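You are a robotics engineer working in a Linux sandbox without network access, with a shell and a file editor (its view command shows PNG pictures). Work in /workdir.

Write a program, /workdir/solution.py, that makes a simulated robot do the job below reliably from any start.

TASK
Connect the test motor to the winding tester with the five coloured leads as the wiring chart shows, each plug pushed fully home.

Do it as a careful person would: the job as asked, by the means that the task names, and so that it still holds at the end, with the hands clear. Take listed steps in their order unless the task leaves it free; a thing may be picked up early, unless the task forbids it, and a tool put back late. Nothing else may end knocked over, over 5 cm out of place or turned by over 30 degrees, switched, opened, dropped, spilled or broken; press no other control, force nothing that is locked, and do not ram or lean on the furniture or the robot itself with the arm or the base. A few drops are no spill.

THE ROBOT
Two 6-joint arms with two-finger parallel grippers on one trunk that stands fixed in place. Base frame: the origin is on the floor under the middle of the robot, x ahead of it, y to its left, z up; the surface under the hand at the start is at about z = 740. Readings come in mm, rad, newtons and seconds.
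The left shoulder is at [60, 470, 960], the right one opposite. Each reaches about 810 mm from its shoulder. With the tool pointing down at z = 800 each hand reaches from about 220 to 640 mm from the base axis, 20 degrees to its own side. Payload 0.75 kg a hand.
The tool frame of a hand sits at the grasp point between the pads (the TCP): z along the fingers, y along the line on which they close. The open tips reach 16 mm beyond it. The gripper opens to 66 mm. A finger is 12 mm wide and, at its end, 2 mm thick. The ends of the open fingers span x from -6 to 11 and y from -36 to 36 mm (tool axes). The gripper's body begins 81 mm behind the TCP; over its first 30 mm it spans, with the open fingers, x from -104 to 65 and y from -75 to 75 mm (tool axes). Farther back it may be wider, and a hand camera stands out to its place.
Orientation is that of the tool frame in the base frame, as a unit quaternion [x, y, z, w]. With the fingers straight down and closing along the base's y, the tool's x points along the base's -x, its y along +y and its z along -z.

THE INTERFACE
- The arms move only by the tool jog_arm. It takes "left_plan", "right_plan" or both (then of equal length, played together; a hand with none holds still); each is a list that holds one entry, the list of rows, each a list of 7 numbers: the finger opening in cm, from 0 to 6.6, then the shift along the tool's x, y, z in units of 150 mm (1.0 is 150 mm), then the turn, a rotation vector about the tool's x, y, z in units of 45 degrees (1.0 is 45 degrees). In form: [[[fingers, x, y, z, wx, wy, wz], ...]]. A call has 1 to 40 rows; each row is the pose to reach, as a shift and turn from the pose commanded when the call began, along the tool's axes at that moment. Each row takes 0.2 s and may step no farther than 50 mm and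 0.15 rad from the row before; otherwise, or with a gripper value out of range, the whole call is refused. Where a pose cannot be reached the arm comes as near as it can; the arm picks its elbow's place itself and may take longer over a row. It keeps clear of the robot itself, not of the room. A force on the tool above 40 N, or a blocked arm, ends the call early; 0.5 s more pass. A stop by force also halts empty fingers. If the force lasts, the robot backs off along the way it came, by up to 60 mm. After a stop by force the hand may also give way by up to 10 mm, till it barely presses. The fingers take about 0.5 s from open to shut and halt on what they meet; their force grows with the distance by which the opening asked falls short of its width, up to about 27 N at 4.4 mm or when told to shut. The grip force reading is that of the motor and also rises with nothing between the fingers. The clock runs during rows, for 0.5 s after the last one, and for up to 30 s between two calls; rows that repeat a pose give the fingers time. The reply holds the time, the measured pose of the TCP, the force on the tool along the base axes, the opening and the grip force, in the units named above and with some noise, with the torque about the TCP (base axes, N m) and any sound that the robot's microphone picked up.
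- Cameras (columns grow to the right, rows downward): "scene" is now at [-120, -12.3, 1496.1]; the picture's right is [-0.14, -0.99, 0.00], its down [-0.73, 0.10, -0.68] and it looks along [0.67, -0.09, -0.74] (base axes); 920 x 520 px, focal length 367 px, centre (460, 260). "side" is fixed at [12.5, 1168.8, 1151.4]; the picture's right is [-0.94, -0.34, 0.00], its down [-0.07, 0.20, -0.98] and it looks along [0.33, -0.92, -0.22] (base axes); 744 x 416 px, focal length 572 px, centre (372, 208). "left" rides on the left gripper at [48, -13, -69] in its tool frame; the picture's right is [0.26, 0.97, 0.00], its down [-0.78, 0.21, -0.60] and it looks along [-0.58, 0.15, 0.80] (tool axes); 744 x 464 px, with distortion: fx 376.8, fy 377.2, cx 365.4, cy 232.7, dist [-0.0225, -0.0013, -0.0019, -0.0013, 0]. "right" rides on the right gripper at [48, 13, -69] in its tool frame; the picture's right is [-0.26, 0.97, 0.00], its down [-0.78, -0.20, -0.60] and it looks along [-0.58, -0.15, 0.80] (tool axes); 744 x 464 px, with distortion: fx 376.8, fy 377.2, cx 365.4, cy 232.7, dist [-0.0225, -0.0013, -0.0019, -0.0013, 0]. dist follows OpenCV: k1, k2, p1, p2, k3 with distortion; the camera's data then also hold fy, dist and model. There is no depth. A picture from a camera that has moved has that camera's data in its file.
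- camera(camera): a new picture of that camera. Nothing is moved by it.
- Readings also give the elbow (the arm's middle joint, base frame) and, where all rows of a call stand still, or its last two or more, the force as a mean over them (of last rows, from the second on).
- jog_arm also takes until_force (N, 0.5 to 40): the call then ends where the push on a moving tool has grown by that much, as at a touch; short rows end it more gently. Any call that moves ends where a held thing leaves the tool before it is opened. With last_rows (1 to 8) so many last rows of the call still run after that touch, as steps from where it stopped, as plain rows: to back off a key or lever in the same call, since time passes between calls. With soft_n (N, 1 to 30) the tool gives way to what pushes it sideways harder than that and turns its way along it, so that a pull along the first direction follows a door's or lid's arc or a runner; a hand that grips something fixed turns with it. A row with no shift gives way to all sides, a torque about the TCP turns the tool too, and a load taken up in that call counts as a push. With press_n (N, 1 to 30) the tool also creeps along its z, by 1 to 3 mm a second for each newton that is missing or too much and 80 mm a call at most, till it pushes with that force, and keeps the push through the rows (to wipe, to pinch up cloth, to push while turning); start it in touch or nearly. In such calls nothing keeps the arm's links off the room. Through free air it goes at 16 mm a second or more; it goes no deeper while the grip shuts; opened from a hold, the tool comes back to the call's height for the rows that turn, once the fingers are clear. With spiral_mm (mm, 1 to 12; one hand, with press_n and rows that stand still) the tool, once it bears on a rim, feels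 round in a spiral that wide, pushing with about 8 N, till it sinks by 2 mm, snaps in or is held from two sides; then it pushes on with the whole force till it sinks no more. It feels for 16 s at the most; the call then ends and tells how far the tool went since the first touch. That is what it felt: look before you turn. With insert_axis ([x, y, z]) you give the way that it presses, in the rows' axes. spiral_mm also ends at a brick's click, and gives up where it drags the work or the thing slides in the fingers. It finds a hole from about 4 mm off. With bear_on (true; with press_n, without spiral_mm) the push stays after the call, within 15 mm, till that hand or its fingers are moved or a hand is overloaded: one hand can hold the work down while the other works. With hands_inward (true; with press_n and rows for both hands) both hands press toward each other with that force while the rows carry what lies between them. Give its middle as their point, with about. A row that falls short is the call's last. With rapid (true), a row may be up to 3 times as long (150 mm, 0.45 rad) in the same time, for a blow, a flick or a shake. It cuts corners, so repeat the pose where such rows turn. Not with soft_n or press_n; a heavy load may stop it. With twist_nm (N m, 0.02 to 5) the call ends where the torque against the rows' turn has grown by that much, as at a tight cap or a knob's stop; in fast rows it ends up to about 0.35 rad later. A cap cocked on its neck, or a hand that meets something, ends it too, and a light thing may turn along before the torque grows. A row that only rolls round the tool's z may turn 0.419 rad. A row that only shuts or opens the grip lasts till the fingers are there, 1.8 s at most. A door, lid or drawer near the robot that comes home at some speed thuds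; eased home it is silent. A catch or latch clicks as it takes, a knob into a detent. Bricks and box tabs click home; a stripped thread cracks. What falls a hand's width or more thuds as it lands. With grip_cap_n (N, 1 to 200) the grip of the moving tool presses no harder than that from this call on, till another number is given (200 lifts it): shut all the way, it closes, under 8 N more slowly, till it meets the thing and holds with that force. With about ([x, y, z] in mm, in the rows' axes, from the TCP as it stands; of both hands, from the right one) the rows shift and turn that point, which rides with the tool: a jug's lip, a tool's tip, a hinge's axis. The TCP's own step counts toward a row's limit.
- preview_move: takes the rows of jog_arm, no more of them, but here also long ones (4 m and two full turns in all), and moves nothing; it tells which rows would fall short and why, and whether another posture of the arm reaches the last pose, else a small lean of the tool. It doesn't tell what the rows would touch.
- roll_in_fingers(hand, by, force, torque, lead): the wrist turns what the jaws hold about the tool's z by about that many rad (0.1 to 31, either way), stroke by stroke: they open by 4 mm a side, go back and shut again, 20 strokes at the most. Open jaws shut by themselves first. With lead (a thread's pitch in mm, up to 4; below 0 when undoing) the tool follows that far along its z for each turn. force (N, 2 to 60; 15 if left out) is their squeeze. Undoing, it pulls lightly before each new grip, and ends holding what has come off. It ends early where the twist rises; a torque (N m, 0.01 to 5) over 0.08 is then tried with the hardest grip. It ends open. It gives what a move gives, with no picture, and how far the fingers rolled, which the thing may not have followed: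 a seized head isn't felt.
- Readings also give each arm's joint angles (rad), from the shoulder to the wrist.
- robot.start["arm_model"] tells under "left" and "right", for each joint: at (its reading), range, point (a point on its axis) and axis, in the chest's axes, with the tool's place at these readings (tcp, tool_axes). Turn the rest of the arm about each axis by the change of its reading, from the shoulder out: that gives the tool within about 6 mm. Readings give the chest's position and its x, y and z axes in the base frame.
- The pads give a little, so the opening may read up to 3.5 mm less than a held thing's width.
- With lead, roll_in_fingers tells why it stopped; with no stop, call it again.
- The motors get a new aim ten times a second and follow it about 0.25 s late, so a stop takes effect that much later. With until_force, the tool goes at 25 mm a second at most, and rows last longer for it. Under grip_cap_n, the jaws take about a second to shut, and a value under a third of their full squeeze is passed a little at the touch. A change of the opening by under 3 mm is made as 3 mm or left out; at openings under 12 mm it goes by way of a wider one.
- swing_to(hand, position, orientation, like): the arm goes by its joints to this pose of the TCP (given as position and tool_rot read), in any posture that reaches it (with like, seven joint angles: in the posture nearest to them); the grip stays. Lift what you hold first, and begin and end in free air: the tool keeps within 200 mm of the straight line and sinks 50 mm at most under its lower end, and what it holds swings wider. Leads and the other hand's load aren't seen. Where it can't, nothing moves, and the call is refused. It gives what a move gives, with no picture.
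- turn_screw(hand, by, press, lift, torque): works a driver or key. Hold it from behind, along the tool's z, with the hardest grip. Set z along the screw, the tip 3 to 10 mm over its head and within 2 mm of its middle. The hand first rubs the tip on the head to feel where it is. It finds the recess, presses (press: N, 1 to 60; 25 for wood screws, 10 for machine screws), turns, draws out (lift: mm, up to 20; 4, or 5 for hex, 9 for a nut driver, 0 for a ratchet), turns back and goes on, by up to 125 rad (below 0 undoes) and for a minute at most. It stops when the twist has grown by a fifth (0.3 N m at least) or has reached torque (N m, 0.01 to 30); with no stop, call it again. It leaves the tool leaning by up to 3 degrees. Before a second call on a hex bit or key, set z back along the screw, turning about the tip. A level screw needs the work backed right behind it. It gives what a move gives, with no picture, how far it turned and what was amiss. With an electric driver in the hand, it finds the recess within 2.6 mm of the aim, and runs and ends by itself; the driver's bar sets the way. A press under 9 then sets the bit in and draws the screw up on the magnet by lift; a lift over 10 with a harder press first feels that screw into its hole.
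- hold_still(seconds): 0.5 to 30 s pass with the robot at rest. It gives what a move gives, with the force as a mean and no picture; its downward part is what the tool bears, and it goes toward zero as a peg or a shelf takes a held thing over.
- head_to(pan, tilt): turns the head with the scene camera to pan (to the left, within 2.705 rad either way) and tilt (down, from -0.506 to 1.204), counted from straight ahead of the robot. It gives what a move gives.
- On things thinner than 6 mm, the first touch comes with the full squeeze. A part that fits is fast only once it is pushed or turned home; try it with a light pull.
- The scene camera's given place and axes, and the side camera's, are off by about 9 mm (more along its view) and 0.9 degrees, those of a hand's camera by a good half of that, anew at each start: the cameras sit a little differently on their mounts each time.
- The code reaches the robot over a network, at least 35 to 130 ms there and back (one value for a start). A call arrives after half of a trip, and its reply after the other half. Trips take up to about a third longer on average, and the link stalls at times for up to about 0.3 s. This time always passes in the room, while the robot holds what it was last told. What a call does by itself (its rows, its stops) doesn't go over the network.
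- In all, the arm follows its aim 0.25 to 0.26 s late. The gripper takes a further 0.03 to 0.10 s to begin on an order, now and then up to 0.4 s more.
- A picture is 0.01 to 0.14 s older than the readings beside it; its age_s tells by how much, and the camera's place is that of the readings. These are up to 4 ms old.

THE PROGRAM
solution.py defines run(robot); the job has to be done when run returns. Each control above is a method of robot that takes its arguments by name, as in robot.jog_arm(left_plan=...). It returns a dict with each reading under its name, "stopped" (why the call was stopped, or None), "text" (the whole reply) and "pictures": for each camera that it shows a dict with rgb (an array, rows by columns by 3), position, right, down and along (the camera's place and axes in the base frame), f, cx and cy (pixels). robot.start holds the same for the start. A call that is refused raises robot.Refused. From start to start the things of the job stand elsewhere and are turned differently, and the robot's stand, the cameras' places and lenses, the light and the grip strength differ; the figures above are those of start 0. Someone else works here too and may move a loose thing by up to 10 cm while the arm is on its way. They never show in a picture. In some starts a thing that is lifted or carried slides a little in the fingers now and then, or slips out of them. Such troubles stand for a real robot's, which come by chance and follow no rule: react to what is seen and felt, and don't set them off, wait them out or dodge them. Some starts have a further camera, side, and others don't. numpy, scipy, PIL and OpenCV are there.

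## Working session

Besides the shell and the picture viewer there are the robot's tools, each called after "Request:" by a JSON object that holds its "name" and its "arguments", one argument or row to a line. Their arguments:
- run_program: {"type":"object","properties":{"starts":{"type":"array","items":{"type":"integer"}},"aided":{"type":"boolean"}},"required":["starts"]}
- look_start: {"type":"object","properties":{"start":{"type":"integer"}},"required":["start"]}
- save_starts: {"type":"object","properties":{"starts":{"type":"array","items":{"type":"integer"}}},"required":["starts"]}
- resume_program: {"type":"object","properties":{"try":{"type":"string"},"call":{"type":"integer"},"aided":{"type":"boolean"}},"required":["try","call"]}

Start 0 reads:
clock: 0.0
left_position: [329.9, 128.2, 1016.0]
left_tool_rot: [0.001, 1.0, 0.01, -0.007]
left_wrist_force: [-0.2, 0.0, -0.2]
left_wrist_torque: [-0.06, 0.0, 0.01]
left_finger_gap: 65.9
left_grip_force: 0.1
left_joint angles: [0.902, 0.283, 0.0, 1.342, 0.0, 1.541, 0.901]
left_elbow: [147.2, 359.9, 1232.1]
right_position: [374.3, -185.3, 1016.5]
right_tool_rot: [-0.003, 1.0, -0.006, -0.008]
right_wrist_force: [0.5, -0.4, 0.8]
right_wrist_torque: [0.0, 0.01, 0.01]
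right_finger_gap: 65.9
right_grip_force: 0.0
right_joint angles: [0.737, 0.237, 0.0, 1.403, 0.002, 1.52, 0.73]
right_elbow: [155.3, -384.1, 1238.0]
chest position: [-0.0, 0.3, 959.8]
chest axes: [[1.0, 0.0004, 0.0], [-0.0004, 1.0, 0.0], [0.0, 0.0, 1.0]]
head pan, tilt: [-0.14, 0.829]
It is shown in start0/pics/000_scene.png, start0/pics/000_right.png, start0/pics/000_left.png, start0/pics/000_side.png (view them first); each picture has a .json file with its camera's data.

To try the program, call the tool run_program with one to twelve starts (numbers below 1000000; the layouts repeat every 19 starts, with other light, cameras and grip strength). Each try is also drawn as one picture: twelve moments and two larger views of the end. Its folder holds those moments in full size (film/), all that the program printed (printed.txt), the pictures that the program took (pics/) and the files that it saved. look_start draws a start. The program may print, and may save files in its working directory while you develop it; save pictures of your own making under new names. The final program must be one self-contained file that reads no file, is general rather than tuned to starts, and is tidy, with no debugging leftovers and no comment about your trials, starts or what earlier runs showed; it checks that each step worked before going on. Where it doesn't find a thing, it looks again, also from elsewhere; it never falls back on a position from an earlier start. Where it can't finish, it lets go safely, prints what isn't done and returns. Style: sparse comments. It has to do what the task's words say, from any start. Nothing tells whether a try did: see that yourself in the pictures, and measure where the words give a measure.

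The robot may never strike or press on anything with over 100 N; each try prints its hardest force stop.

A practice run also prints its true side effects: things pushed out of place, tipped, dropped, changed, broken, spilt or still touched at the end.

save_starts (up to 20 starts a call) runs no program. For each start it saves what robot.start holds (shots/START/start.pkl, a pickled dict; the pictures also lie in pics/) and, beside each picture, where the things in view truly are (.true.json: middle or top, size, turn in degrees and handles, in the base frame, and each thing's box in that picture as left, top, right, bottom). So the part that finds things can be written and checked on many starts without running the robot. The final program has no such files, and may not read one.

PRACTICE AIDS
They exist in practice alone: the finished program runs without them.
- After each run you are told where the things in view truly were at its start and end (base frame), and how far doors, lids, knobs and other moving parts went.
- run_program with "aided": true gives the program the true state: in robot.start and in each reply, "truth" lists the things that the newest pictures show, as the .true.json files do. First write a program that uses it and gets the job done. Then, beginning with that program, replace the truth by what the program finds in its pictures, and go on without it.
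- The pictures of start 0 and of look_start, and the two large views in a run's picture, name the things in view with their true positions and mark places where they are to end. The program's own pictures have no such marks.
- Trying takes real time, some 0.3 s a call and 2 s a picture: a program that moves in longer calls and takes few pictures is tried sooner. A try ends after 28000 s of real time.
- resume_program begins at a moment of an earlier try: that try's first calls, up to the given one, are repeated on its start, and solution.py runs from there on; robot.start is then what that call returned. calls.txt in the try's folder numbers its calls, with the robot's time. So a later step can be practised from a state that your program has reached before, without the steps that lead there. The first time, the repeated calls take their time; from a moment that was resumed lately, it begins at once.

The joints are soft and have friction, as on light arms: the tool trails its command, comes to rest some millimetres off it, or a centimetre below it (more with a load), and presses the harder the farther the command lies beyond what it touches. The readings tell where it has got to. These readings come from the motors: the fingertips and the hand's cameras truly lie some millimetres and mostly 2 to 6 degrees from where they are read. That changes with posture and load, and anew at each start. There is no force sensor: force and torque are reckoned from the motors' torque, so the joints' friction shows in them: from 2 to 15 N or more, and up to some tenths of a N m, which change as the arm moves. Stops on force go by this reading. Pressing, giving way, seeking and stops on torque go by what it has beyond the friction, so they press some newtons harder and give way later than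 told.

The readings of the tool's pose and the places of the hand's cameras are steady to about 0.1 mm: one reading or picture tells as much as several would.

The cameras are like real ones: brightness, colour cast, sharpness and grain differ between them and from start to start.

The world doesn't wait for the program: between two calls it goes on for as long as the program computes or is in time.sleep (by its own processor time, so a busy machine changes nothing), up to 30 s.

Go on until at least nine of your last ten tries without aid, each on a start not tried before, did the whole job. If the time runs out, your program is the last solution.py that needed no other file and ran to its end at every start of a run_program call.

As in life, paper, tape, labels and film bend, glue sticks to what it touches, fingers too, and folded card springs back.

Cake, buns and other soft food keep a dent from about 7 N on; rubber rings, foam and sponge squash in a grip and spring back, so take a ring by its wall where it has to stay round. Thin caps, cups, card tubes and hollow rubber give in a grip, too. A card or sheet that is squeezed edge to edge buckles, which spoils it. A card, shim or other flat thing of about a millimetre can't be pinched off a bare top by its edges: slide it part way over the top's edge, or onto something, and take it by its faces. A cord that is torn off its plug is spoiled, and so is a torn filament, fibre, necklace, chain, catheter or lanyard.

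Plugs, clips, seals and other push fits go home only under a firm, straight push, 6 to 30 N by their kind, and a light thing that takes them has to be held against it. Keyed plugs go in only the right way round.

```bash
cd /workdir; ls -laR . | head -50; cat start0/pics/*.json; nproc; free -g; python3 -c "import cv2, scipy, numpy; print(cv2.__version__, scipy.__version__, numpy.__version__)"; python3 --version; pip list 2>/dev/null
```

```text
.:
total 16
drwxr-xr-x  4 agent agent 4096 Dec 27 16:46 .
drwxr-xr-x 22 root  root  4096 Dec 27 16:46 ..
drwxr-xr-x  2 agent agent 4096 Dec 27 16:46 pics
drwxr-xr-x  3 agent agent 4096 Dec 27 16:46 start0

./pics:
total 8
drwxr-xr-x 2 agent agent 4096 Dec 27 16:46 .
drwxr-xr-x 4 agent agent 4096 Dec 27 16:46 ..

./start0:
total 12
drwxr-xr-x 3 agent agent 4096 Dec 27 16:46 .
drwxr-xr-x 4 agent agent 4096 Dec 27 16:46 ..
drwxr-xr-x 2 agent agent 4096 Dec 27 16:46 pics

./start0/pics:
total 1884
drwxr-xr-x 2 agent agent   4096 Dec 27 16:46 .
drwxr-xr-x 3 agent agent   4096 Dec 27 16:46 ..
-rw-r--r-- 1 agent agent    277 Jan  1  1970 000_left.json
-rw-r--r-- 1 agent agent 403926 Jan  1  1970 000_left.png
-rw-r--r-- 1 agent agent    279 Jan  1  1970 000_right.json
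-rw-r--r-- 1 agent agent 438320 Jan  1  1970 000_right.png
-rw-r--r-- 1 agent agent    196 Jan  1  1970 000_scene.json
-rw-r--r-- 1 agent agent 594796 Jan  1  1970 000_scene.png
-rw-r--r-- 1 agent agent    195 Jan  1  1970 000_side.json
-rw-r--r-- 1 agent agent 455097 Jan  1  1970 000_side.png
{"position": [282.4, 114.7, 1085.3], "right": [-0.2546, 0.9667, 0.0231], "down": [0.7846, 0.1926, 0.5893], "along": [0.5653, 0.1681, -0.8076], "f": 376.8, "cx": 365.4, "cy": 232.7, "fy": 377.2, "dist": [-0.0225, -0.0013, -0.0019, -0.0013, 0], "model": "radial", "age_s": 0.035}{"position": [326.7, -172.5, 1086.7], "right": [0.2493, 0.9683, -0.0147], "down": [0.7868, -0.1936, 0.586], "along": [0.5646, -0.1577, -0.8102], "f": 376.8, "cx": 365.4, "cy": 232.7, "fy": 377.2, "dist": [-0.0225, -0.0013, -0.0019, -0.0013, 0], "model": "radial", "age_s": 0.038}{"position": [-120.0, -12.3, 1496.1], "right": [-0.1389, -0.9903, 0.0], "down": [-0.73, 0.1024, -0.6758], "along": [0.6692, -0.0939, -0.7371], "f": 367.1, "cx": 460.0, "cy": 260.0, "age_s": 0.028}{"position": [12.5, 1168.8, 1151.4], "right": [-0.942, -0.3356, 0.0], "down": [-0.0726, 0.2038, -0.9763], "along": [0.3277, -0.9197, -0.2163], "f": 571.5, "cx": 372.0, "cy": 208.0, "age_s": 0.09}2
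               total        used        free      shared  buff/cache   available
Mem:               3           0           3           0           0           3
Swap:              0           0           0
4.12.0 1.16.1 2.3.5
Python 3.13.15
```

View /workdir/start0/pics/000_scene.png

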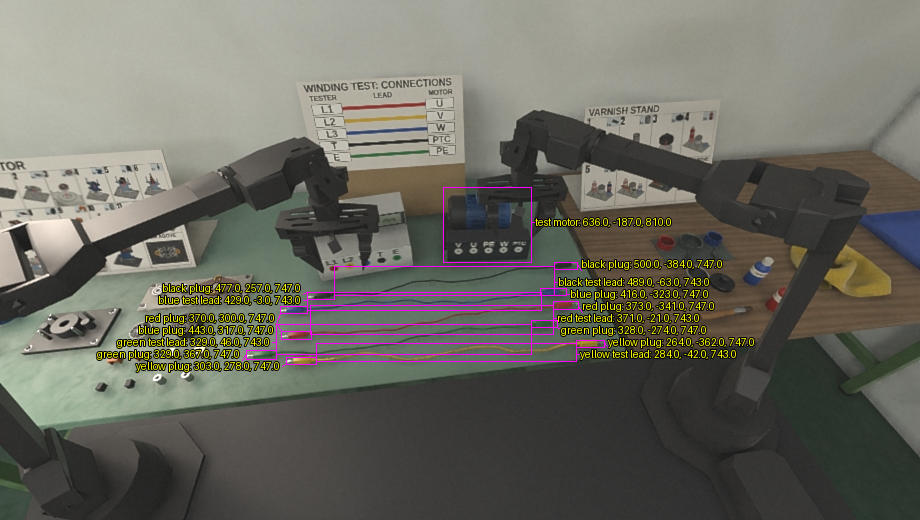

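View /workdir/start0/pics/000_right.png

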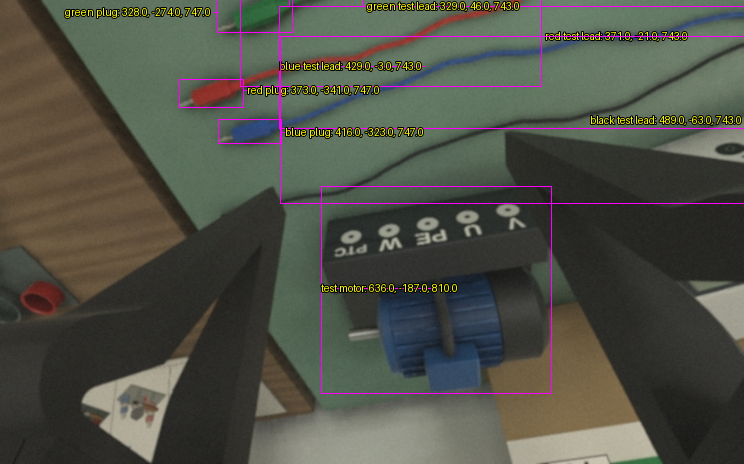

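View /workdir/start0/pics/000_left.png

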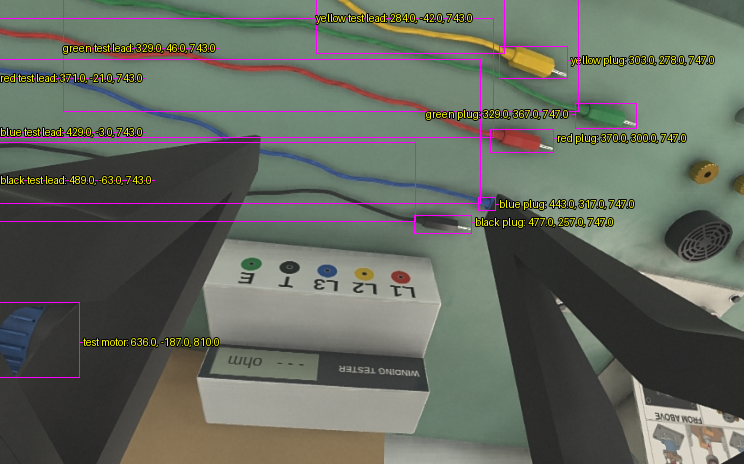

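View /workdir/start0/pics/000_side.png

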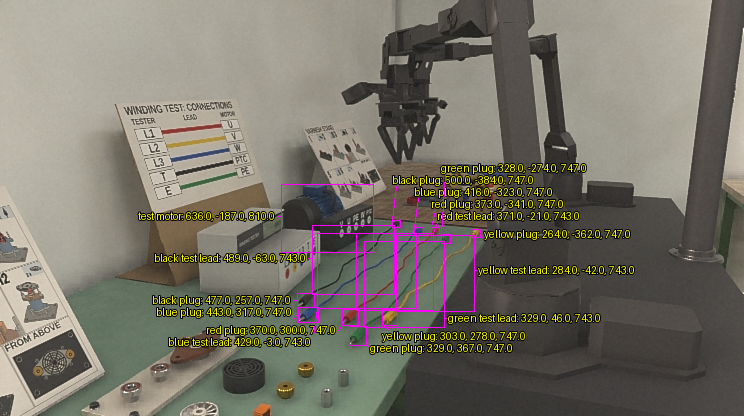

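Request:
{"name": "save_starts", "arguments": {
  "starts": [0,1,2,3,4,5,6,7,8,9,10,11,12,13,14,15,16,17,18]
}}

```text
shots/0: start.pkl, pics/000_scene.true.json, pics/000_right.true.json, pics/000_left.true.json, pics/000_side.true.json
shots/1: start.pkl, pics/000_scene.true.json, pics/000_right.true.json, pics/000_left.true.json, pics/000_side.true.json
shots/2: start.pkl, pics/000_scene.true.json, pics/000_right.true.json, pics/000_left.true.json, pics/000_side.true.json
shots/3: start.pkl, pics/000_scene.true.json, pics/000_right.true.json, pics/000_left.true.json, pics/000_side.true.json
shots/4: start.pkl, pics/000_scene.true.json, pics/000_right.true.json, pics/000_left.true.json, pics/000_side.true.json
shots/5: start.pkl, pics/000_scene.true.json, pics/000_right.true.json, pics/000_left.true.json, pics/000_side.true.json
shots/6: start.pkl, pics/000_scene.true.json, pics/000_right.true.json, pics/000_left.true.json, pics/000_side.true.json
shots/7: start.pkl, pics/000_scene.true.json, pics/000_right.true.json, pics/000_left.true.json, pics/000_side.true.json
shots/8: start.pkl, pics/000_scene.true.json, pics/000_right.true.json, pics/000_left.true.json, pics/000_side.true.json
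shots/9: start.pkl, pics/000_scene.true.json, pics/000_right.true.json, pics/000_left.true.json, pics/000_side.true.json
shots/10: start.pkl, pics/000_scene.true.json, pics/000_right.true.json, pics/000_left.true.json, pics/000_side.true.json
shots/11: start.pkl, pics/000_scene.true.json, pics/000_right.true.json, pics/000_left.true.json, pics/000_side.true.json
shots/12: start.pkl, pics/000_scene.true.json, pics/000_right.true.json, pics/000_left.true.json, pics/000_side.true.json
shots/13: start.pkl, pics/000_scene.true.json, pics/000_right.true.json, pics/000_left.true.json, pics/000_side.true.json
shots/14: start.pkl, pics/000_scene.true.json, pics/000_right.true.json, pics/000_left.true.json, pics/000_side.true.json
shots/15: start.pkl, pics/000_scene.true.json, pics/000_right.true.json, pics/000_left.true.json, pics/000_side.true.json
shots/16: start.pkl, pics/000_scene.true.json, pics/000_right.true.json, pics/000_left.true.json, pics/000_side.true.json
shots/17: start.pkl, pics/000_scene.true.json, pics/000_right.true.json, pics/000_left.true.json, pics/000_side.true.json
shots/18: start.pkl, pics/000_scene.true.json, pics/000_right.true.json, pics/000_left.true.json, pics/000_side.true.json
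```

```bash
cd /workdir; ls -R shots/0 shots/1; cat shots/0/pics/000_scene.true.json; echo; python3 -c "
import pickle
s=pickle.load(open('shots/0/start.pkl','rb'))
for k,v in s.items():
    if k=='pictures':
        for c,p in v.items(): print(c,{a:(b if a!='rgb' else b.shape) for a,b in p.items()})
    else: print(k,v)
"
```

```text
shots/0:
pics
start.pkl

shots/0/pics:
000_left.json
000_left.png
000_left.true.json
000_right.json
000_right.png
000_right.true.json
000_scene.json
000_scene.png
000_scene.true.json
000_side.json
000_side.png
000_side.true.json

shots/1:
pics
start.pkl

shots/1/pics:
000_left.json
000_left.png
000_left.true.json
000_right.json
000_right.png
000_right.true.json
000_scene.json
000_scene.png
000_scene.true.json
000_side.json
000_side.png
000_side.true.json
{"time_s": 0.0, "things": [{"name": "red test lead", "centre": [371.0, -21.0, 743.0], "corners": [[370.0, 269.0, 747.0], [373.0, -311.0, 747.0], [373.0, -311.0, 747.0], [370.0, 269.0, 747.0]], "top_z": 747.0, "box": [310, 305, 553, 334]}, {"name": "red plug", "centre": [370.0, 300.0, 747.0], "size": [16.0, 14.0, 65.0], "yaw": 0.0, "tilt": 90, "foot_top_z": [740.0, 754.0], "box": [281, 331, 311, 339]}, {"name": "red plug", "centre": [373.0, -341.0, 747.0], "size": [16.0, 14.0, 65.0], "yaw": 0.0, "tilt": 90, "foot_top_z": [740.0, 754.0], "box": [553, 301, 578, 309]}, {"name": "yellow test lead", "centre": [284.0, -42.0, 743.0], "corners": [[266.0, -332.0, 747.0], [266.0, -332.0, 747.0], [301.0, 247.0, 747.0], [301.0, 247.0, 747.0]], "top_z": 747.0, "box": [316, 343, 576, 361]}, {"name": "yellow plug", "centre": [303.0, 278.0, 747.0], "size": [16.0, 14.0, 65.0], "yaw": -4.0, "tilt": 90, "foot_top_z": [740.0, 754.0], "box": [286, 357, 316, 364]}, {"name": "yellow plug", "centre": [264.0, -362.0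, 747.0], "size": [16.0, 14.0, 65.0], "yaw": -4.0, "tilt": 90, "foot_top_z": [740.0, 754.0], "box": [576, 340, 604, 347]}, {"name": "blue test lead", "centre": [429.0, -3.0, 743.0], "corners": [[417.0, -293.0, 747.0], [417.0, -293.0, 747.0], [442.0, 286.0, 747.0], [442.0, 286.0, 747.0]], "top_z": 747.0, "box": [307, 292, 541, 310]}, {"name": "blue plug", "centre": [443.0, 317.0, 747.0], "size": [16.0, 14.0, 65.0], "yaw": -2.0, "tilt": 90, "foot_top_z": [740.0, 754.0], "box": [280, 306, 307, 313]}, {"name": "blue plug", "centre": [416.0, -323.0, 747.0], "size": [16.0, 14.0, 65.0], "yaw": -2.0, "tilt": 90, "foot_top_z": [740.0, 754.0], "box": [540, 288, 566, 295]}, {"name": "black test lead", "centre": [489.0, -63.0, 743.0], "corners": [[479.0, 226.0, 747.0], [499.0, -353.0, 747.0], [499.0, -353.0, 747.0], [479.0, 226.0, 747.0]], "top_z": 747.0, "box": [334, 266, 554, 295]}, {"name": "black plug", "centre": [477.0, 257.0, 747.0], "size": [16.0, 14.0, 65.0], "yaw": 2.0, "tilt": 90, "foot_top_z": [740.0, 754.0], "box": [307, 292, 334, 299]}, {"name": "black plug", "centre": [500.0, -384.0, 747.0], "size": [16.0, 14.0, 65.0], "yaw": 2.0, "tilt": 90, "foot_top_z": [740.0, 754.0], "box": [554, 262, 577, 269]}, {"name": "green test lead", "centre": [329.0, 46.0, 743.0], "corners": [[329.0, 336.0, 747.0], [328.0, -244.0, 747.0], [328.0, -244.0, 747.0], [329.0, 336.0, 747.0]], "top_z": 747.0, "box": [276, 324, 531, 354]}, {"name": "green plug", "centre": [329.0, 367.0, 747.0], "size": [16.0, 14.0, 65.0], "yaw": 0.0, "tilt": 90, "foot_top_z": [740.0, 754.0], "box": [246, 350, 276, 359]}, {"name": "green plug", "centre": [328.0, -274.0, 747.0], "size": [16.0, 14.0, 65.0], "yaw": 0.0, "tilt": 90, "foot_top_z": [740.0, 754.0], "box": [531, 320, 557, 327]}, {"name": "test motor", "centre":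 [636.0, -187.0, 810.0], "size": [240.0, 180.0, 140.0], "yaw": -95.0, "tilt": 0, "foot_top_z": [740.0, 880.0], "box": [443, 187, 531, 262]}]}
stopped None
text clock: 0.0
left_position: [329.9, 128.2, 1016.0]
left_tool_rot: [0.001, 1.0, 0.01, -0.007]
left_wrist_force: [-0.2, 0.0, -0.2]
left_wrist_torque: [-0.06, 0.0, 0.01]
left_finger_gap: 65.9
left_grip_force: 0.1
left_joint angles: [0.902, 0.283, 0.0, 1.342, 0.0, 1.541, 0.901]
left_elbow: [147.2, 359.9, 1232.1]
right_position: [374.3, -185.3, 1016.5]
right_tool_rot: [-0.003, 1.0, -0.006, -0.008]
right_wrist_force: [0.5, -0.4, 0.8]
right_wrist_torque: [0.0, 0.01, 0.01]
right_finger_gap: 65.9
right_grip_force: 0.0
right_joint angles: [0.737, 0.237, 0.0, 1.403, 0.002, 1.52, 0.73]
right_elbow: [155.3, -384.1, 1238.0]
chest position: [-0.0, 0.3, 959.8]
chest axes: [[1.0, 0.0004, 0.0], [-0.0004, 1.0, 0.0], [0.0, 0.0, 1.0]]
head pan, tilt: [-0.14, 0.829]
clock 0.0
left_position [329.9, 128.2, 1016.0]
left_tool_rot [0.001, 1.0, 0.01, -0.007]
left_wrist_force [-0.2, 0.0, -0.2]
left_wrist_torque [-0.06, 0.0, 0.01]
left_finger_gap 65.9
left_grip_force 0.1
left_joint angles [0.902, 0.283, 0.0, 1.342, 0.0, 1.541, 0.901]
left_elbow [147.2, 359.9, 1232.1]
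right_position [374.3, -185.3, 1016.5]
right_tool_rot [-0.003, 1.0, -0.006, -0.008]
right_wrist_force [0.5, -0.4, 0.8]
right_wrist_torque [0.0, 0.01, 0.01]
right_finger_gap 65.9
right_grip_force 0.0
right_joint angles [0.737, 0.237, 0.0, 1.403, 0.002, 1.52, 0.73]
right_elbow [155.3, -384.1, 1238.0]
chest position [-0.0, 0.3, 959.8]
chest axes [[1.0, 0.0004, 0.0], [-0.0004, 1.0, 0.0], [0.0, 0.0, 1.0]]
head pan, tilt [-0.14, 0.829]
scene {'position': array([-120. ,  -12.3, 1496.1]), 'right': array([-0.1389, -0.9903,  0.    ]), 'down': array([-0.73  ,  0.1024, -0.6758]), 'along': array([ 0.6692, -0.0939, -0.7371]), 'f': 367.1, 'cx': 460.0, 'cy': 260.0, 'age_s': 0.028, 'rgb': (520, 920, 3)}
right {'position': array([ 326.7, -172.5, 1086.7]), 'right': array([ 0.2493,  0.9683, -0.0147]), 'down': array([ 0.7868, -0.1936,  0.586 ]), 'along': array([ 0.5646, -0.1577, -0.8102]), 'f': 376.8, 'cx': 365.4, 'cy': 232.7, 'fy': 377.2, 'dist': array([-0.0225, -0.0013, -0.0019, -0.0013,  0.    ]), 'model': 'radial', 'age_s': 0.038, 'rgb': (464, 744, 3)}
left {'position': array([ 282.4,  114.7, 1085.3]), 'right': array([-0.2546,  0.9667,  0.0231]), 'down': array([0.7846, 0.1926, 0.5893]), 'along': array([ 0.5653,  0.1681, -0.8076]), 'f': 376.8, 'cx': 365.4, 'cy': 232.7, 'fy': 377.2, 'dist': array([-0.0225, -0.0013, -0.0019, -0.0013,  0.    ]), 'model': 'radial', 'age_s': 0.035, 'rgb': (464, 744, 3)}
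side {'position': array([  12.5, 1168.8, 1151.4]), 'right': array([-0.942 , -0.3356,  0.    ]), 'down': array([-0.0726,  0.2038, -0.9763]), 'along': array([ 0.3277, -0.9197, -0.2163]), 'f': 571.5, 'cx': 372.0, 'cy': 208.0, 'age_s': 0.09, 'rgb': (416, 744, 3)}
arm_model {'left': {'at': [0.90286, 0.28205, 0.0, 1.34233, -0.00052, 1.54043, 0.89989], 'range': [[-3.05433, 3.05433], [-1.81514, 1.22173], [0.0, 0.0], [0.03491, 3.10669], [-3.05433, 3.05433], [-1.8326, 2.19911], [-3.05433, 3.05433]], 'point': [[60.0, 470.0, -48.0], [60.0, 470.0, 0.0], [60.0, 470.0, 0.0], [147.2, 359.5, 271.6], [270.8, 202.7, 260.8], [332.7, 124.3, 255.5], [331.2, 126.3, 150.8]], 'axis': [[0.0, 0.0, -1.0], [0.7851, 0.6194, 0.0], [0.0, 0.0, 0.0], [0.7851, 0.6194, 0.0], [-0.6185, 0.784, 0.0536], [0.7851, 0.6193, 0.0005], [0.0141, -0.0186, 0.9997]], 'slides': [False, False, False, False, False, False, False], 'tcp': [330.0, 128.1, 55.8], 'tool_axes': [[-0.9999, 0.0021, 0.0133], [0.0023, 0.9998, 0.0186], [-0.0133, 0.0186, -0.9997]]}, 'right': {'at': [0.73583, 0.23771, 0.0, 1.40394, 0.0014, 1.51966, 0.72937], 'range': [[-3.05433, 3.05433], [-1.81514, 1.22173], [0.0, 0.0], [0.03491, 3.10669], [-3.05433, 3.05433], [-1.8326, 2.19911], [-3.05433, 3.05433]], 'point': [[60.0, -470.0, -48.1], [60.0, -470.0, 0.0], [60.0, -470.0, 0.0], [155.3, -383.7, 277.5], [303.1, -249.8, 263.4], [377.1, -182.9, 256.3], [375.4, -184.1, 151.5]], 'axis': [[0.0, 0.0, 1.0], [-0.6713, 0.7412, 0.0], [0.0, 0.0, 0.0], [-0.6713, 0.7412, 0.0], [0.7394, 0.6696, -0.0709], [-0.6712, 0.7413, 0.0014], [-0.0157, -0.0123, -0.9998]], 'slides': [False, False, False, False, False, False, False], 'tcp': [374.0, -185.3, 56.6], 'tool_axes': [[-0.9999, -0.0055, 0.0149], [-0.0057, 0.9999, -0.0122], [-0.0149, -0.0123, -0.9998]]}}
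```

```bash
cd /workdir; mkdir -p view; cat > mont.py <<'E'
import sys, cv2, numpy as np
def montage(ims, cols, out=None, labels=None):
    h=max(i.shape[0] for i in ims); w=max(i.shape[1] for i in ims)
    rows=(len(ims)+cols-1)//cols
    M=np.zeros((rows*h,cols*w,3),np.uint8)
    for k,i in enumerate(ims):
        if i.ndim==2: i=cv2.cvtColor(i,cv2.COLOR_GRAY2BGR)
        i=i.copy()
        if labels: cv2.putText(i,str(labels[k]),(4,16),0,0.55,(0,255,255),2)
        M[k//cols*h:k//cols*h+i.shape[0],k%cols*w:k%cols*w+i.shape[1]]=i
    if out: cv2.imwrite(out,M)
    return M
E
python3 -c "
from mont import *
ims=[cv2.imread(f'shots/{s}/pics/000_scene.png') for s in range(19)]
montage(ims[1:7],2,'view/a.png',list(range(1,7)))
montage(ims[7:13],2,'view/b.png',list(range(7,13)))
montage(ims[13:19],2,'view/c.png',list(range(13,19)))
"
python3 -c "
import json,pickle
for s in range(19):
    th={}
    T=json.load(open(f'shots/{s}/pics/000_scene.true.json'))['things']
    st=pickle.load(open(f'shots/{s}/start.pkl','rb'))
    print(s, st['left_position'], st['right_position'], st['chest position'], st['head pan, tilt'], list(st['pictures']))
    for t in T:
        if 'plug' in t['name']: print('    ',t['name'],t['centre'],t['yaw'],end='')
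        elif 'lead' in t['name']: print()
        else: print('\n    ',t['name'],t['centre'],t['size'],t['yaw'])
" | grep -v '^$'
```

```text
0 [329.9, 128.2, 1016.0] [374.3, -185.3, 1016.5] [-0.0, 0.3, 959.8] [-0.14, 0.829] ['scene', 'right', 'left', 'side']
     red plug [370.0, 300.0, 747.0] 0.0     red plug [373.0, -341.0, 747.0] 0.0
     yellow plug [303.0, 278.0, 747.0] -4.0     yellow plug [264.0, -362.0, 747.0] -4.0
     blue plug [443.0, 317.0, 747.0] -2.0     blue plug [416.0, -323.0, 747.0] -2.0
     black plug [477.0, 257.0, 747.0] 2.0     black plug [500.0, -384.0, 747.0] 2.0
     green plug [329.0, 367.0, 747.0] 0.0     green plug [328.0, -274.0, 747.0] 0.0
     test motor [636.0, -187.0, 810.0] [240.0, 180.0, 140.0] -95.0
1 [316.5, 159.1, 1042.7] [372.3, -188.1, 1016.6] [-0.0, -0.0, 960.1] [0.138, 0.897] ['scene', 'right', 'left', 'side']
     red plug [322.0, 407.0, 747.0] -6.0     red plug [366.0, -224.0, 747.0] 4.0
     yellow plug [267.0, 263.0, 747.0] 0.0     yellow plug [265.0, -378.0, 747.0] 0.0
     blue plug [404.0, 322.0, 747.0] 4.0     blue plug [445.0, -318.0, 747.0] 4.0
     black plug [458.0, 303.0, 747.0] 2.0     black plug [484.0, -338.0, 747.0] 2.0
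     green plug [352.0, 326.0, 747.0] -9.0     green plug [321.0, -305.0, 747.0] -2.0
     test motor [628.0, -156.0, 810.0] [240.0, 180.0, 140.0] -104.0
2 [364.8, 203.0, 1040.7] [283.0, -55.0, 1062.9] [-0.0, 0.3, 960.0] [0.019, 0.981] ['scene', 'right', 'left', 'side']
     red plug [343.0, 467.0, 747.0] 3.0     red plug [382.0, -173.0, 747.0] 3.0
     yellow plug [257.0, 320.0, 747.0] 0.0     yellow plug [257.0, -321.0, 747.0] 0.0
     blue plug [429.0, 420.0, 747.0] 1.0     blue plug [445.0, -220.0, 747.0] 1.0
     black plug [500.0, 325.0, 747.0] -3.0     black plug [466.0, -315.0, 747.0] -3.0
     green plug [306.0, 430.0, 747.0] 2.0     green plug [329.0, -210.0, 747.0] 2.0
     winding tester [637.0, 184.0, 802.0] [240.0, 170.0, 124.0] -85.0
3 [395.7, 291.6, 1039.9] [343.0, -80.1, 1015.2] [0.0, -0.0, 960.0] [0.105, 0.866] ['scene', 'right', 'left', 'side']
     red plug [402.0, 441.0, 747.0] -4.0     red plug [360.0, -199.0, 747.0] -4.0
     yellow plug [302.0, 415.0, 747.0] -2.0     yellow plug [275.0, -225.0, 747.0] -2.0
     blue plug [408.0, 324.0, 747.0] 0.0     blue plug [413.0, -317.0, 747.0] 0.0
     black plug [465.0, 365.0, 747.0] 2.0     black plug [484.0, -276.0, 747.0] 2.0
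     green plug [340.0, 332.0, 747.0] -5.0     green plug [280.0, -306.0, 747.0] -5.0
     test motor [595.0, -103.0, 810.0] [240.0, 180.0, 140.0] -89.0
4 [399.6, 214.8, 1015.7] [371.0, -191.3, 1016.3] [0.2, 0.4, 959.8] [-0.016, 0.958] ['scene', 'right', 'left', 'side']
     red plug [356.0, 384.0, 747.0] 5.0     red plug [409.0, -255.0, 747.0] 5.0
     yellow plug [282.0, 266.0, 747.0] 0.0     yellow plug [279.0, -375.0, 747.0] 0.0
     blue plug [408.0, 279.0, 747.0] 2.0     blue plug [429.0, -361.0, 747.0] 2.0
     black plug [460.0, 310.0, 747.0] 4.0     black plug [503.0, -329.0, 747.0] 4.0
     green plug [345.0, 276.0, 747.0] 3.0     green plug [376.0, -364.0, 747.0] 3.0
     test motor [599.0, -152.0, 810.0] [240.0, 180.0, 140.0] -85.0
5 [328.2, 131.9, 1016.4] [319.4, -151.2, 1060.8] [0.1, 0.0, 960.0] [0.129, 0.864] ['scene', 'right', 'left', 'side']
     red plug [384.0, 330.0, 747.0] 1.0     red plug [390.0, -311.0, 747.0] 1.0
     yellow plug [301.0, 324.0, 747.0] 0.0     yellow plug [296.0, -317.0, 747.0] 0.0
     blue plug [436.0, 335.0, 747.0] 1.0     blue plug [450.0, -306.0, 747.0] 1.0
     black plug [490.0, 282.0, 747.0] 2.0     black plug [515.0, -359.0, 747.0] 2.0
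     green plug [341.0, 288.0, 747.0] -1.0     green plug [334.0, -353.0, 747.0] -1.0
     winding tester [630.0, 145.0, 802.0] [240.0, 170.0, 124.0] -79.0
6 [324.6, 140.4, 1041.5] [325.7, -135.0, 1016.2] [0.1, -0.1, 960.0] [-0.066, 0.981] ['scene', 'right', 'left', 'side']
     red plug [411.0, 388.0, 747.0] -5.0     red plug [379.0, -252.0, 747.0] -3.0
     yellow plug [225.0, 260.0, 747.0] 24.0     yellow plug [292.0, -370.0, 747.0] -3.0
     blue plug [481.0, 272.0, 748.0] -21.0     blue plug [416.0, -360.0, 747.0] 1.0
     black plug [458.0, 281.0, 747.0] 4.0     black plug [497.0, -359.0, 747.0] 3.0
     green plug [306.0, 359.0, 747.0] 2.0     green plug [332.0, -277.0, 747.0] 3.0
     test motor [642.0, -159.0, 810.0] [240.0, 180.0, 140.0] -84.0
7 [335.5, 110.8, 1015.5] [325.0, -137.4, 1016.4] [0.1, 0.0, 960.0] [-0.019, 0.775] ['scene', 'right', 'left', 'side']
     red plug [412.0, 364.0, 747.0] -9.0     red plug [311.0, -269.0, 747.0] -9.0
     yellow plug [270.0, 202.0, 747.0] 6.0     yellow plug [284.0, -428.0, 747.0] -12.0
     blue plug [430.0, 271.0, 747.0] -2.0     blue plug [408.0, -370.0, 747.0] -2.0
     black plug [475.0, 328.0, 747.0] -1.0     black plug [462.0, -313.0, 747.0] -1.0
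     green plug [294.0, 306.0, 747.0] -1.0     green plug [258.0, -321.0, 747.0] -9.0
     test motor [608.0, -203.0, 810.0] [240.0, 180.0, 140.0] -95.0
8 [295.9, 194.8, 1107.8] [350.8, -24.1, 1014.3] [-0.2, -0.0, 959.9] [0.25, 0.759] ['scene', 'right', 'left', 'side']
     red plug [502.0, 489.0, 747.0] -11.0     red plug [389.0, -139.0, 747.0] -14.0
     yellow plug [372.0, 363.0, 747.0] -32.0     yellow plug [289.0, -259.0, 747.0] -2.0
     blue plug [446.0, 385.0, 747.0] 7.0     blue plug [521.0, -251.0, 747.0] 7.0
     black plug [406.0, 411.0, 747.0] 9.0     black plug [459.0, -224.0, 747.0] 3.0
     green plug [289.0, 513.0, 747.0] -2.0     green plug [323.0, -122.0, 747.0] 5.0
     test motor [600.0, -27.0, 810.0] [240.0, 180.0, 140.0] -88.0
9 [318.1, 155.5, 1042.1] [321.8, -145.9, 1016.7] [-0.0, 0.0, 960.1] [-0.131, 0.845] ['scene', 'right', 'left', 'side']
     red plug [377.0, 387.0, 747.0] 0.0     red plug [401.0, -253.0, 749.0] 9.0
     yellow plug [297.0, 291.0, 747.0] -3.0     yellow plug [261.0, -349.0, 747.0] -3.0
     blue plug [411.0, 254.0, 747.0] 0.0     blue plug [415.0, -387.0, 747.0] 0.0
     black plug [473.0, 272.0, 747.0] 1.0     black plug [489.0, -369.0, 747.0] 1.0
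     green plug [355.0, 258.0, 747.0] 1.0     green plug [370.0, -383.0, 747.0] 2.0
     test motor [631.0, -120.0, 810.0] [240.0, 180.0, 140.0] -87.0
10 [321.9, 147.7, 1054.9] [335.9, -106.3, 1039.0] [0.1, -0.1, 960.0] [0.23, 0.812] ['scene', 'right', 'left', 'side']
     red plug [508.0, 401.0, 747.0] -10.0     red plug [457.0, -235.0, 747.0] -1.0
     yellow plug [372.0, 246.0, 748.0] -25.0     yellow plug [283.0, -379.0, 747.0] 1.0
     blue plug [342.0, 382.0, 747.0] 2.0     blue plug [362.0, -258.0, 747.0] 2.0
     black plug [467.0, 276.0, 747.0] 2.0     black plug [535.0, -360.0, 747.0] 6.0
     green plug [264.0, 381.0, 747.0] 2.0     green plug [306.0, -251.0, 747.0] 5.0
     test motor [645.0, -191.0, 810.0] [240.0, 180.0, 140.0] -94.0
11 [276.8, 86.3, 1089.4] [416.4, -256.6, 1016.0] [-0.1, -0.0, 960.1] [-0.147, 0.96] ['scene', 'right', 'left', 'side']
     red plug [367.0, 352.0, 747.0] 2.0     red plug [389.0, -289.0, 747.0] 2.0
     yellow plug [301.0, 229.0, 747.0] 8.0     yellow plug [391.0, -406.0, 747.0] 8.0
     blue plug [437.0, 287.0, 747.0] 0.0     blue plug [442.0, -354.0, 747.0] 0.0
     black plug [474.0, 245.0, 747.0] 1.0     black plug [484.0, -396.0, 747.0] 1.0
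     green plug [264.0, 326.0, 747.0] 6.0     green plug [327.0, -312.0, 747.0] 6.0
     test motor [611.0, -247.0, 810.0] [240.0, 180.0, 140.0] -96.0
12 [339.5, 95.9, 1015.2] [323.6, -141.0, 1016.6] [-0.1, 0.0, 960.0] [0.072, 0.738] ['scene', 'right', 'left', 'side']
     red plug [367.0, 210.0, 747.0] 18.0     red plug [399.0, -429.0, 747.0] 1.0
     yellow plug [415.0, 334.0, 747.0] -10.0     yellow plug [303.0, -296.0, 747.0] -9.0
     blue plug [309.0, 346.0, 747.0] 10.0     blue plug [430.0, -281.0, 747.0] 12.0
     black plug [503.0, 318.0, 747.0] -3.0     black plug [469.0, -322.0, 747.0] -3.0
     green plug [373.0, 322.0, 747.0] -17.0     green plug [361.0, -306.0, 747.0] -1.0
     winding tester [613.0, 101.0, 802.0] [240.0, 170.0, 124.0] -80.0
13 [314.4, 276.5, 1124.6] [345.5, -65.9, 1014.5] [0.0, 0.1, 960.0] [0.066, 0.899] ['scene', 'right', 'left', 'side']
     red plug [372.0, 403.0, 747.0] 0.0     red plug [392.0, -237.0, 747.0] 2.0
     yellow plug [272.0, 399.0, 747.0] -1.0     yellow plug [266.0, -242.0, 747.0] -1.0
     blue plug [421.0, 518.0, 747.0] -11.0     blue plug [311.0, -112.0, 747.0] -11.0
     black plug [477.0, 433.0, 747.0] 1.0     black plug [493.0, -208.0, 747.0] 1.0
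     green plug [326.0, 483.0, 747.0] 5.0     green plug [364.0, -149.0, 747.0] 0.0
     test motor [635.0, -61.0, 810.0] [240.0, 180.0, 140.0] -95.0
14 [344.5, 75.7, 1014.9] [298.6, -189.4, 1085.9] [-0.2, -0.0, 960.0] [0.195, 0.983] ['scene', 'right', 'left', 'side']
     red plug [348.0, 374.0, 747.0] 9.0     red plug [454.0, -257.0, 747.0] 3.0
     yellow plug [282.0, 344.0, 747.0] 0.0     yellow plug [312.0, -286.0, 747.0] 6.0
     blue plug [427.0, 218.0, 747.0] 1.0     blue plug [436.0, -416.0, 747.0] 1.0
     black plug [517.0, 244.0, 747.0] -4.0     black plug [472.0, -395.0, 747.0] -4.0
     green plug [335.0, 277.0, 747.0] -3.0     green plug [266.0, -355.0, 747.0] -4.0
     winding tester [637.0, 56.0, 802.0] [240.0, 170.0, 124.0] -99.0
15 [259.5, 130.3, 1100.0] [329.8, -126.2, 1054.1] [-0.0, -0.0, 960.1] [-0.117, 0.759] ['scene', 'right', 'left', 'side']
     red plug [372.0, 331.0, 747.0] 1.0     red plug [382.0, -309.0, 747.0] 1.0
     yellow plug [257.0, 390.0, 747.0] 3.0     yellow plug [291.0, -250.0, 747.0] 3.0
     blue plug [421.0, 418.0, 747.0] -5.0     blue plug [364.0, -213.0, 747.0] 8.0
     black plug [523.0, 368.0, 747.0] -3.0     black plug [486.0, -272.0, 747.0] -3.0
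     green plug [312.0, 286.0, 747.0] 0.0     green plug [307.0, -355.0, 747.0] 0.0
     test motor [608.0, -149.0, 810.0] [240.0, 180.0, 140.0] -87.0
16 [349.0, 49.4, 1014.8] [296.4, -194.1, 1096.2] [0.1, 0.1, 959.9] [0.129, 0.949] ['scene', 'right', 'left', 'side']
     red plug [471.0, 291.0, 747.0] -1.0     red plug [456.0, -350.0, 747.0] 2.0
     yellow plug [278.0, 240.0, 747.0] 0.0     yellow plug [280.0, -401.0, 747.0] 0.0
     blue plug [446.0, 206.0, 747.0] 6.0     blue plug [525.0, -430.0, 747.0] 7.0
     black plug [490.0, 181.0, 747.0] 22.0     black plug [480.0, -431.0, 747.0] 13.0
     green plug [320.0, 215.0, 747.0] 4.0     green plug [360.0, -424.0, 747.0] 4.0
     winding tester [621.0, 10.0, 802.0] [240.0, 170.0, 124.0] -84.0
17 [312.6, 165.9, 1063.4] [322.0, -144.0, 1016.3] [0.1, 0.2, 960.0] [0.087, 0.789] ['scene', 'right', 'left', 'side']
     red plug [294.0, 386.0, 747.0] 6.0     red plug [366.0, -247.0, 747.0] 8.0
     yellow plug [277.0, 299.0, 747.0] -2.0     yellow plug [260.0, -342.0, 747.0] -2.0
     blue plug [447.0, 369.0, 747.0] -16.0     blue plug [439.0, -270.0, 747.0] -1.0
     black plug [458.0, 241.0, 747.0] 19.0     black plug [460.0, -381.0, 747.0] 1.0
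     green plug [353.0, 332.0, 747.0] 1.0     green plug [310.0, -304.0, 747.0] -5.0
     test motor [599.0, -172.0, 810.0] [240.0, 180.0, 140.0] -89.0
18 [399.5, 222.5, 1016.8] [274.0, -91.6, 1073.4] [-0.2, 0.1, 960.0] [0.246, 0.967] ['scene', 'right', 'left', 'side']
     red plug [370.0, 300.0, 747.0] 1.0     red plug [385.0, -340.0, 747.0] 2.0
     yellow plug [291.0, 410.0, 747.0] -3.0     yellow plug [256.0, -230.0, 747.0] -3.0
     blue plug [521.0, 430.0, 747.0] -7.0     blue plug [408.0, -199.0, 747.0] -24.0
     black plug [455.0, 320.0, 747.0] -2.0     black plug [437.0, -320.0, 747.0] -4.0
     green plug [367.0, 484.0, 747.0] -4.0     green plug [327.0, -156.0, 747.0] -4.0
     winding tester [603.0, 176.0, 802.0] [240.0, 170.0, 124.0] -95.0
```

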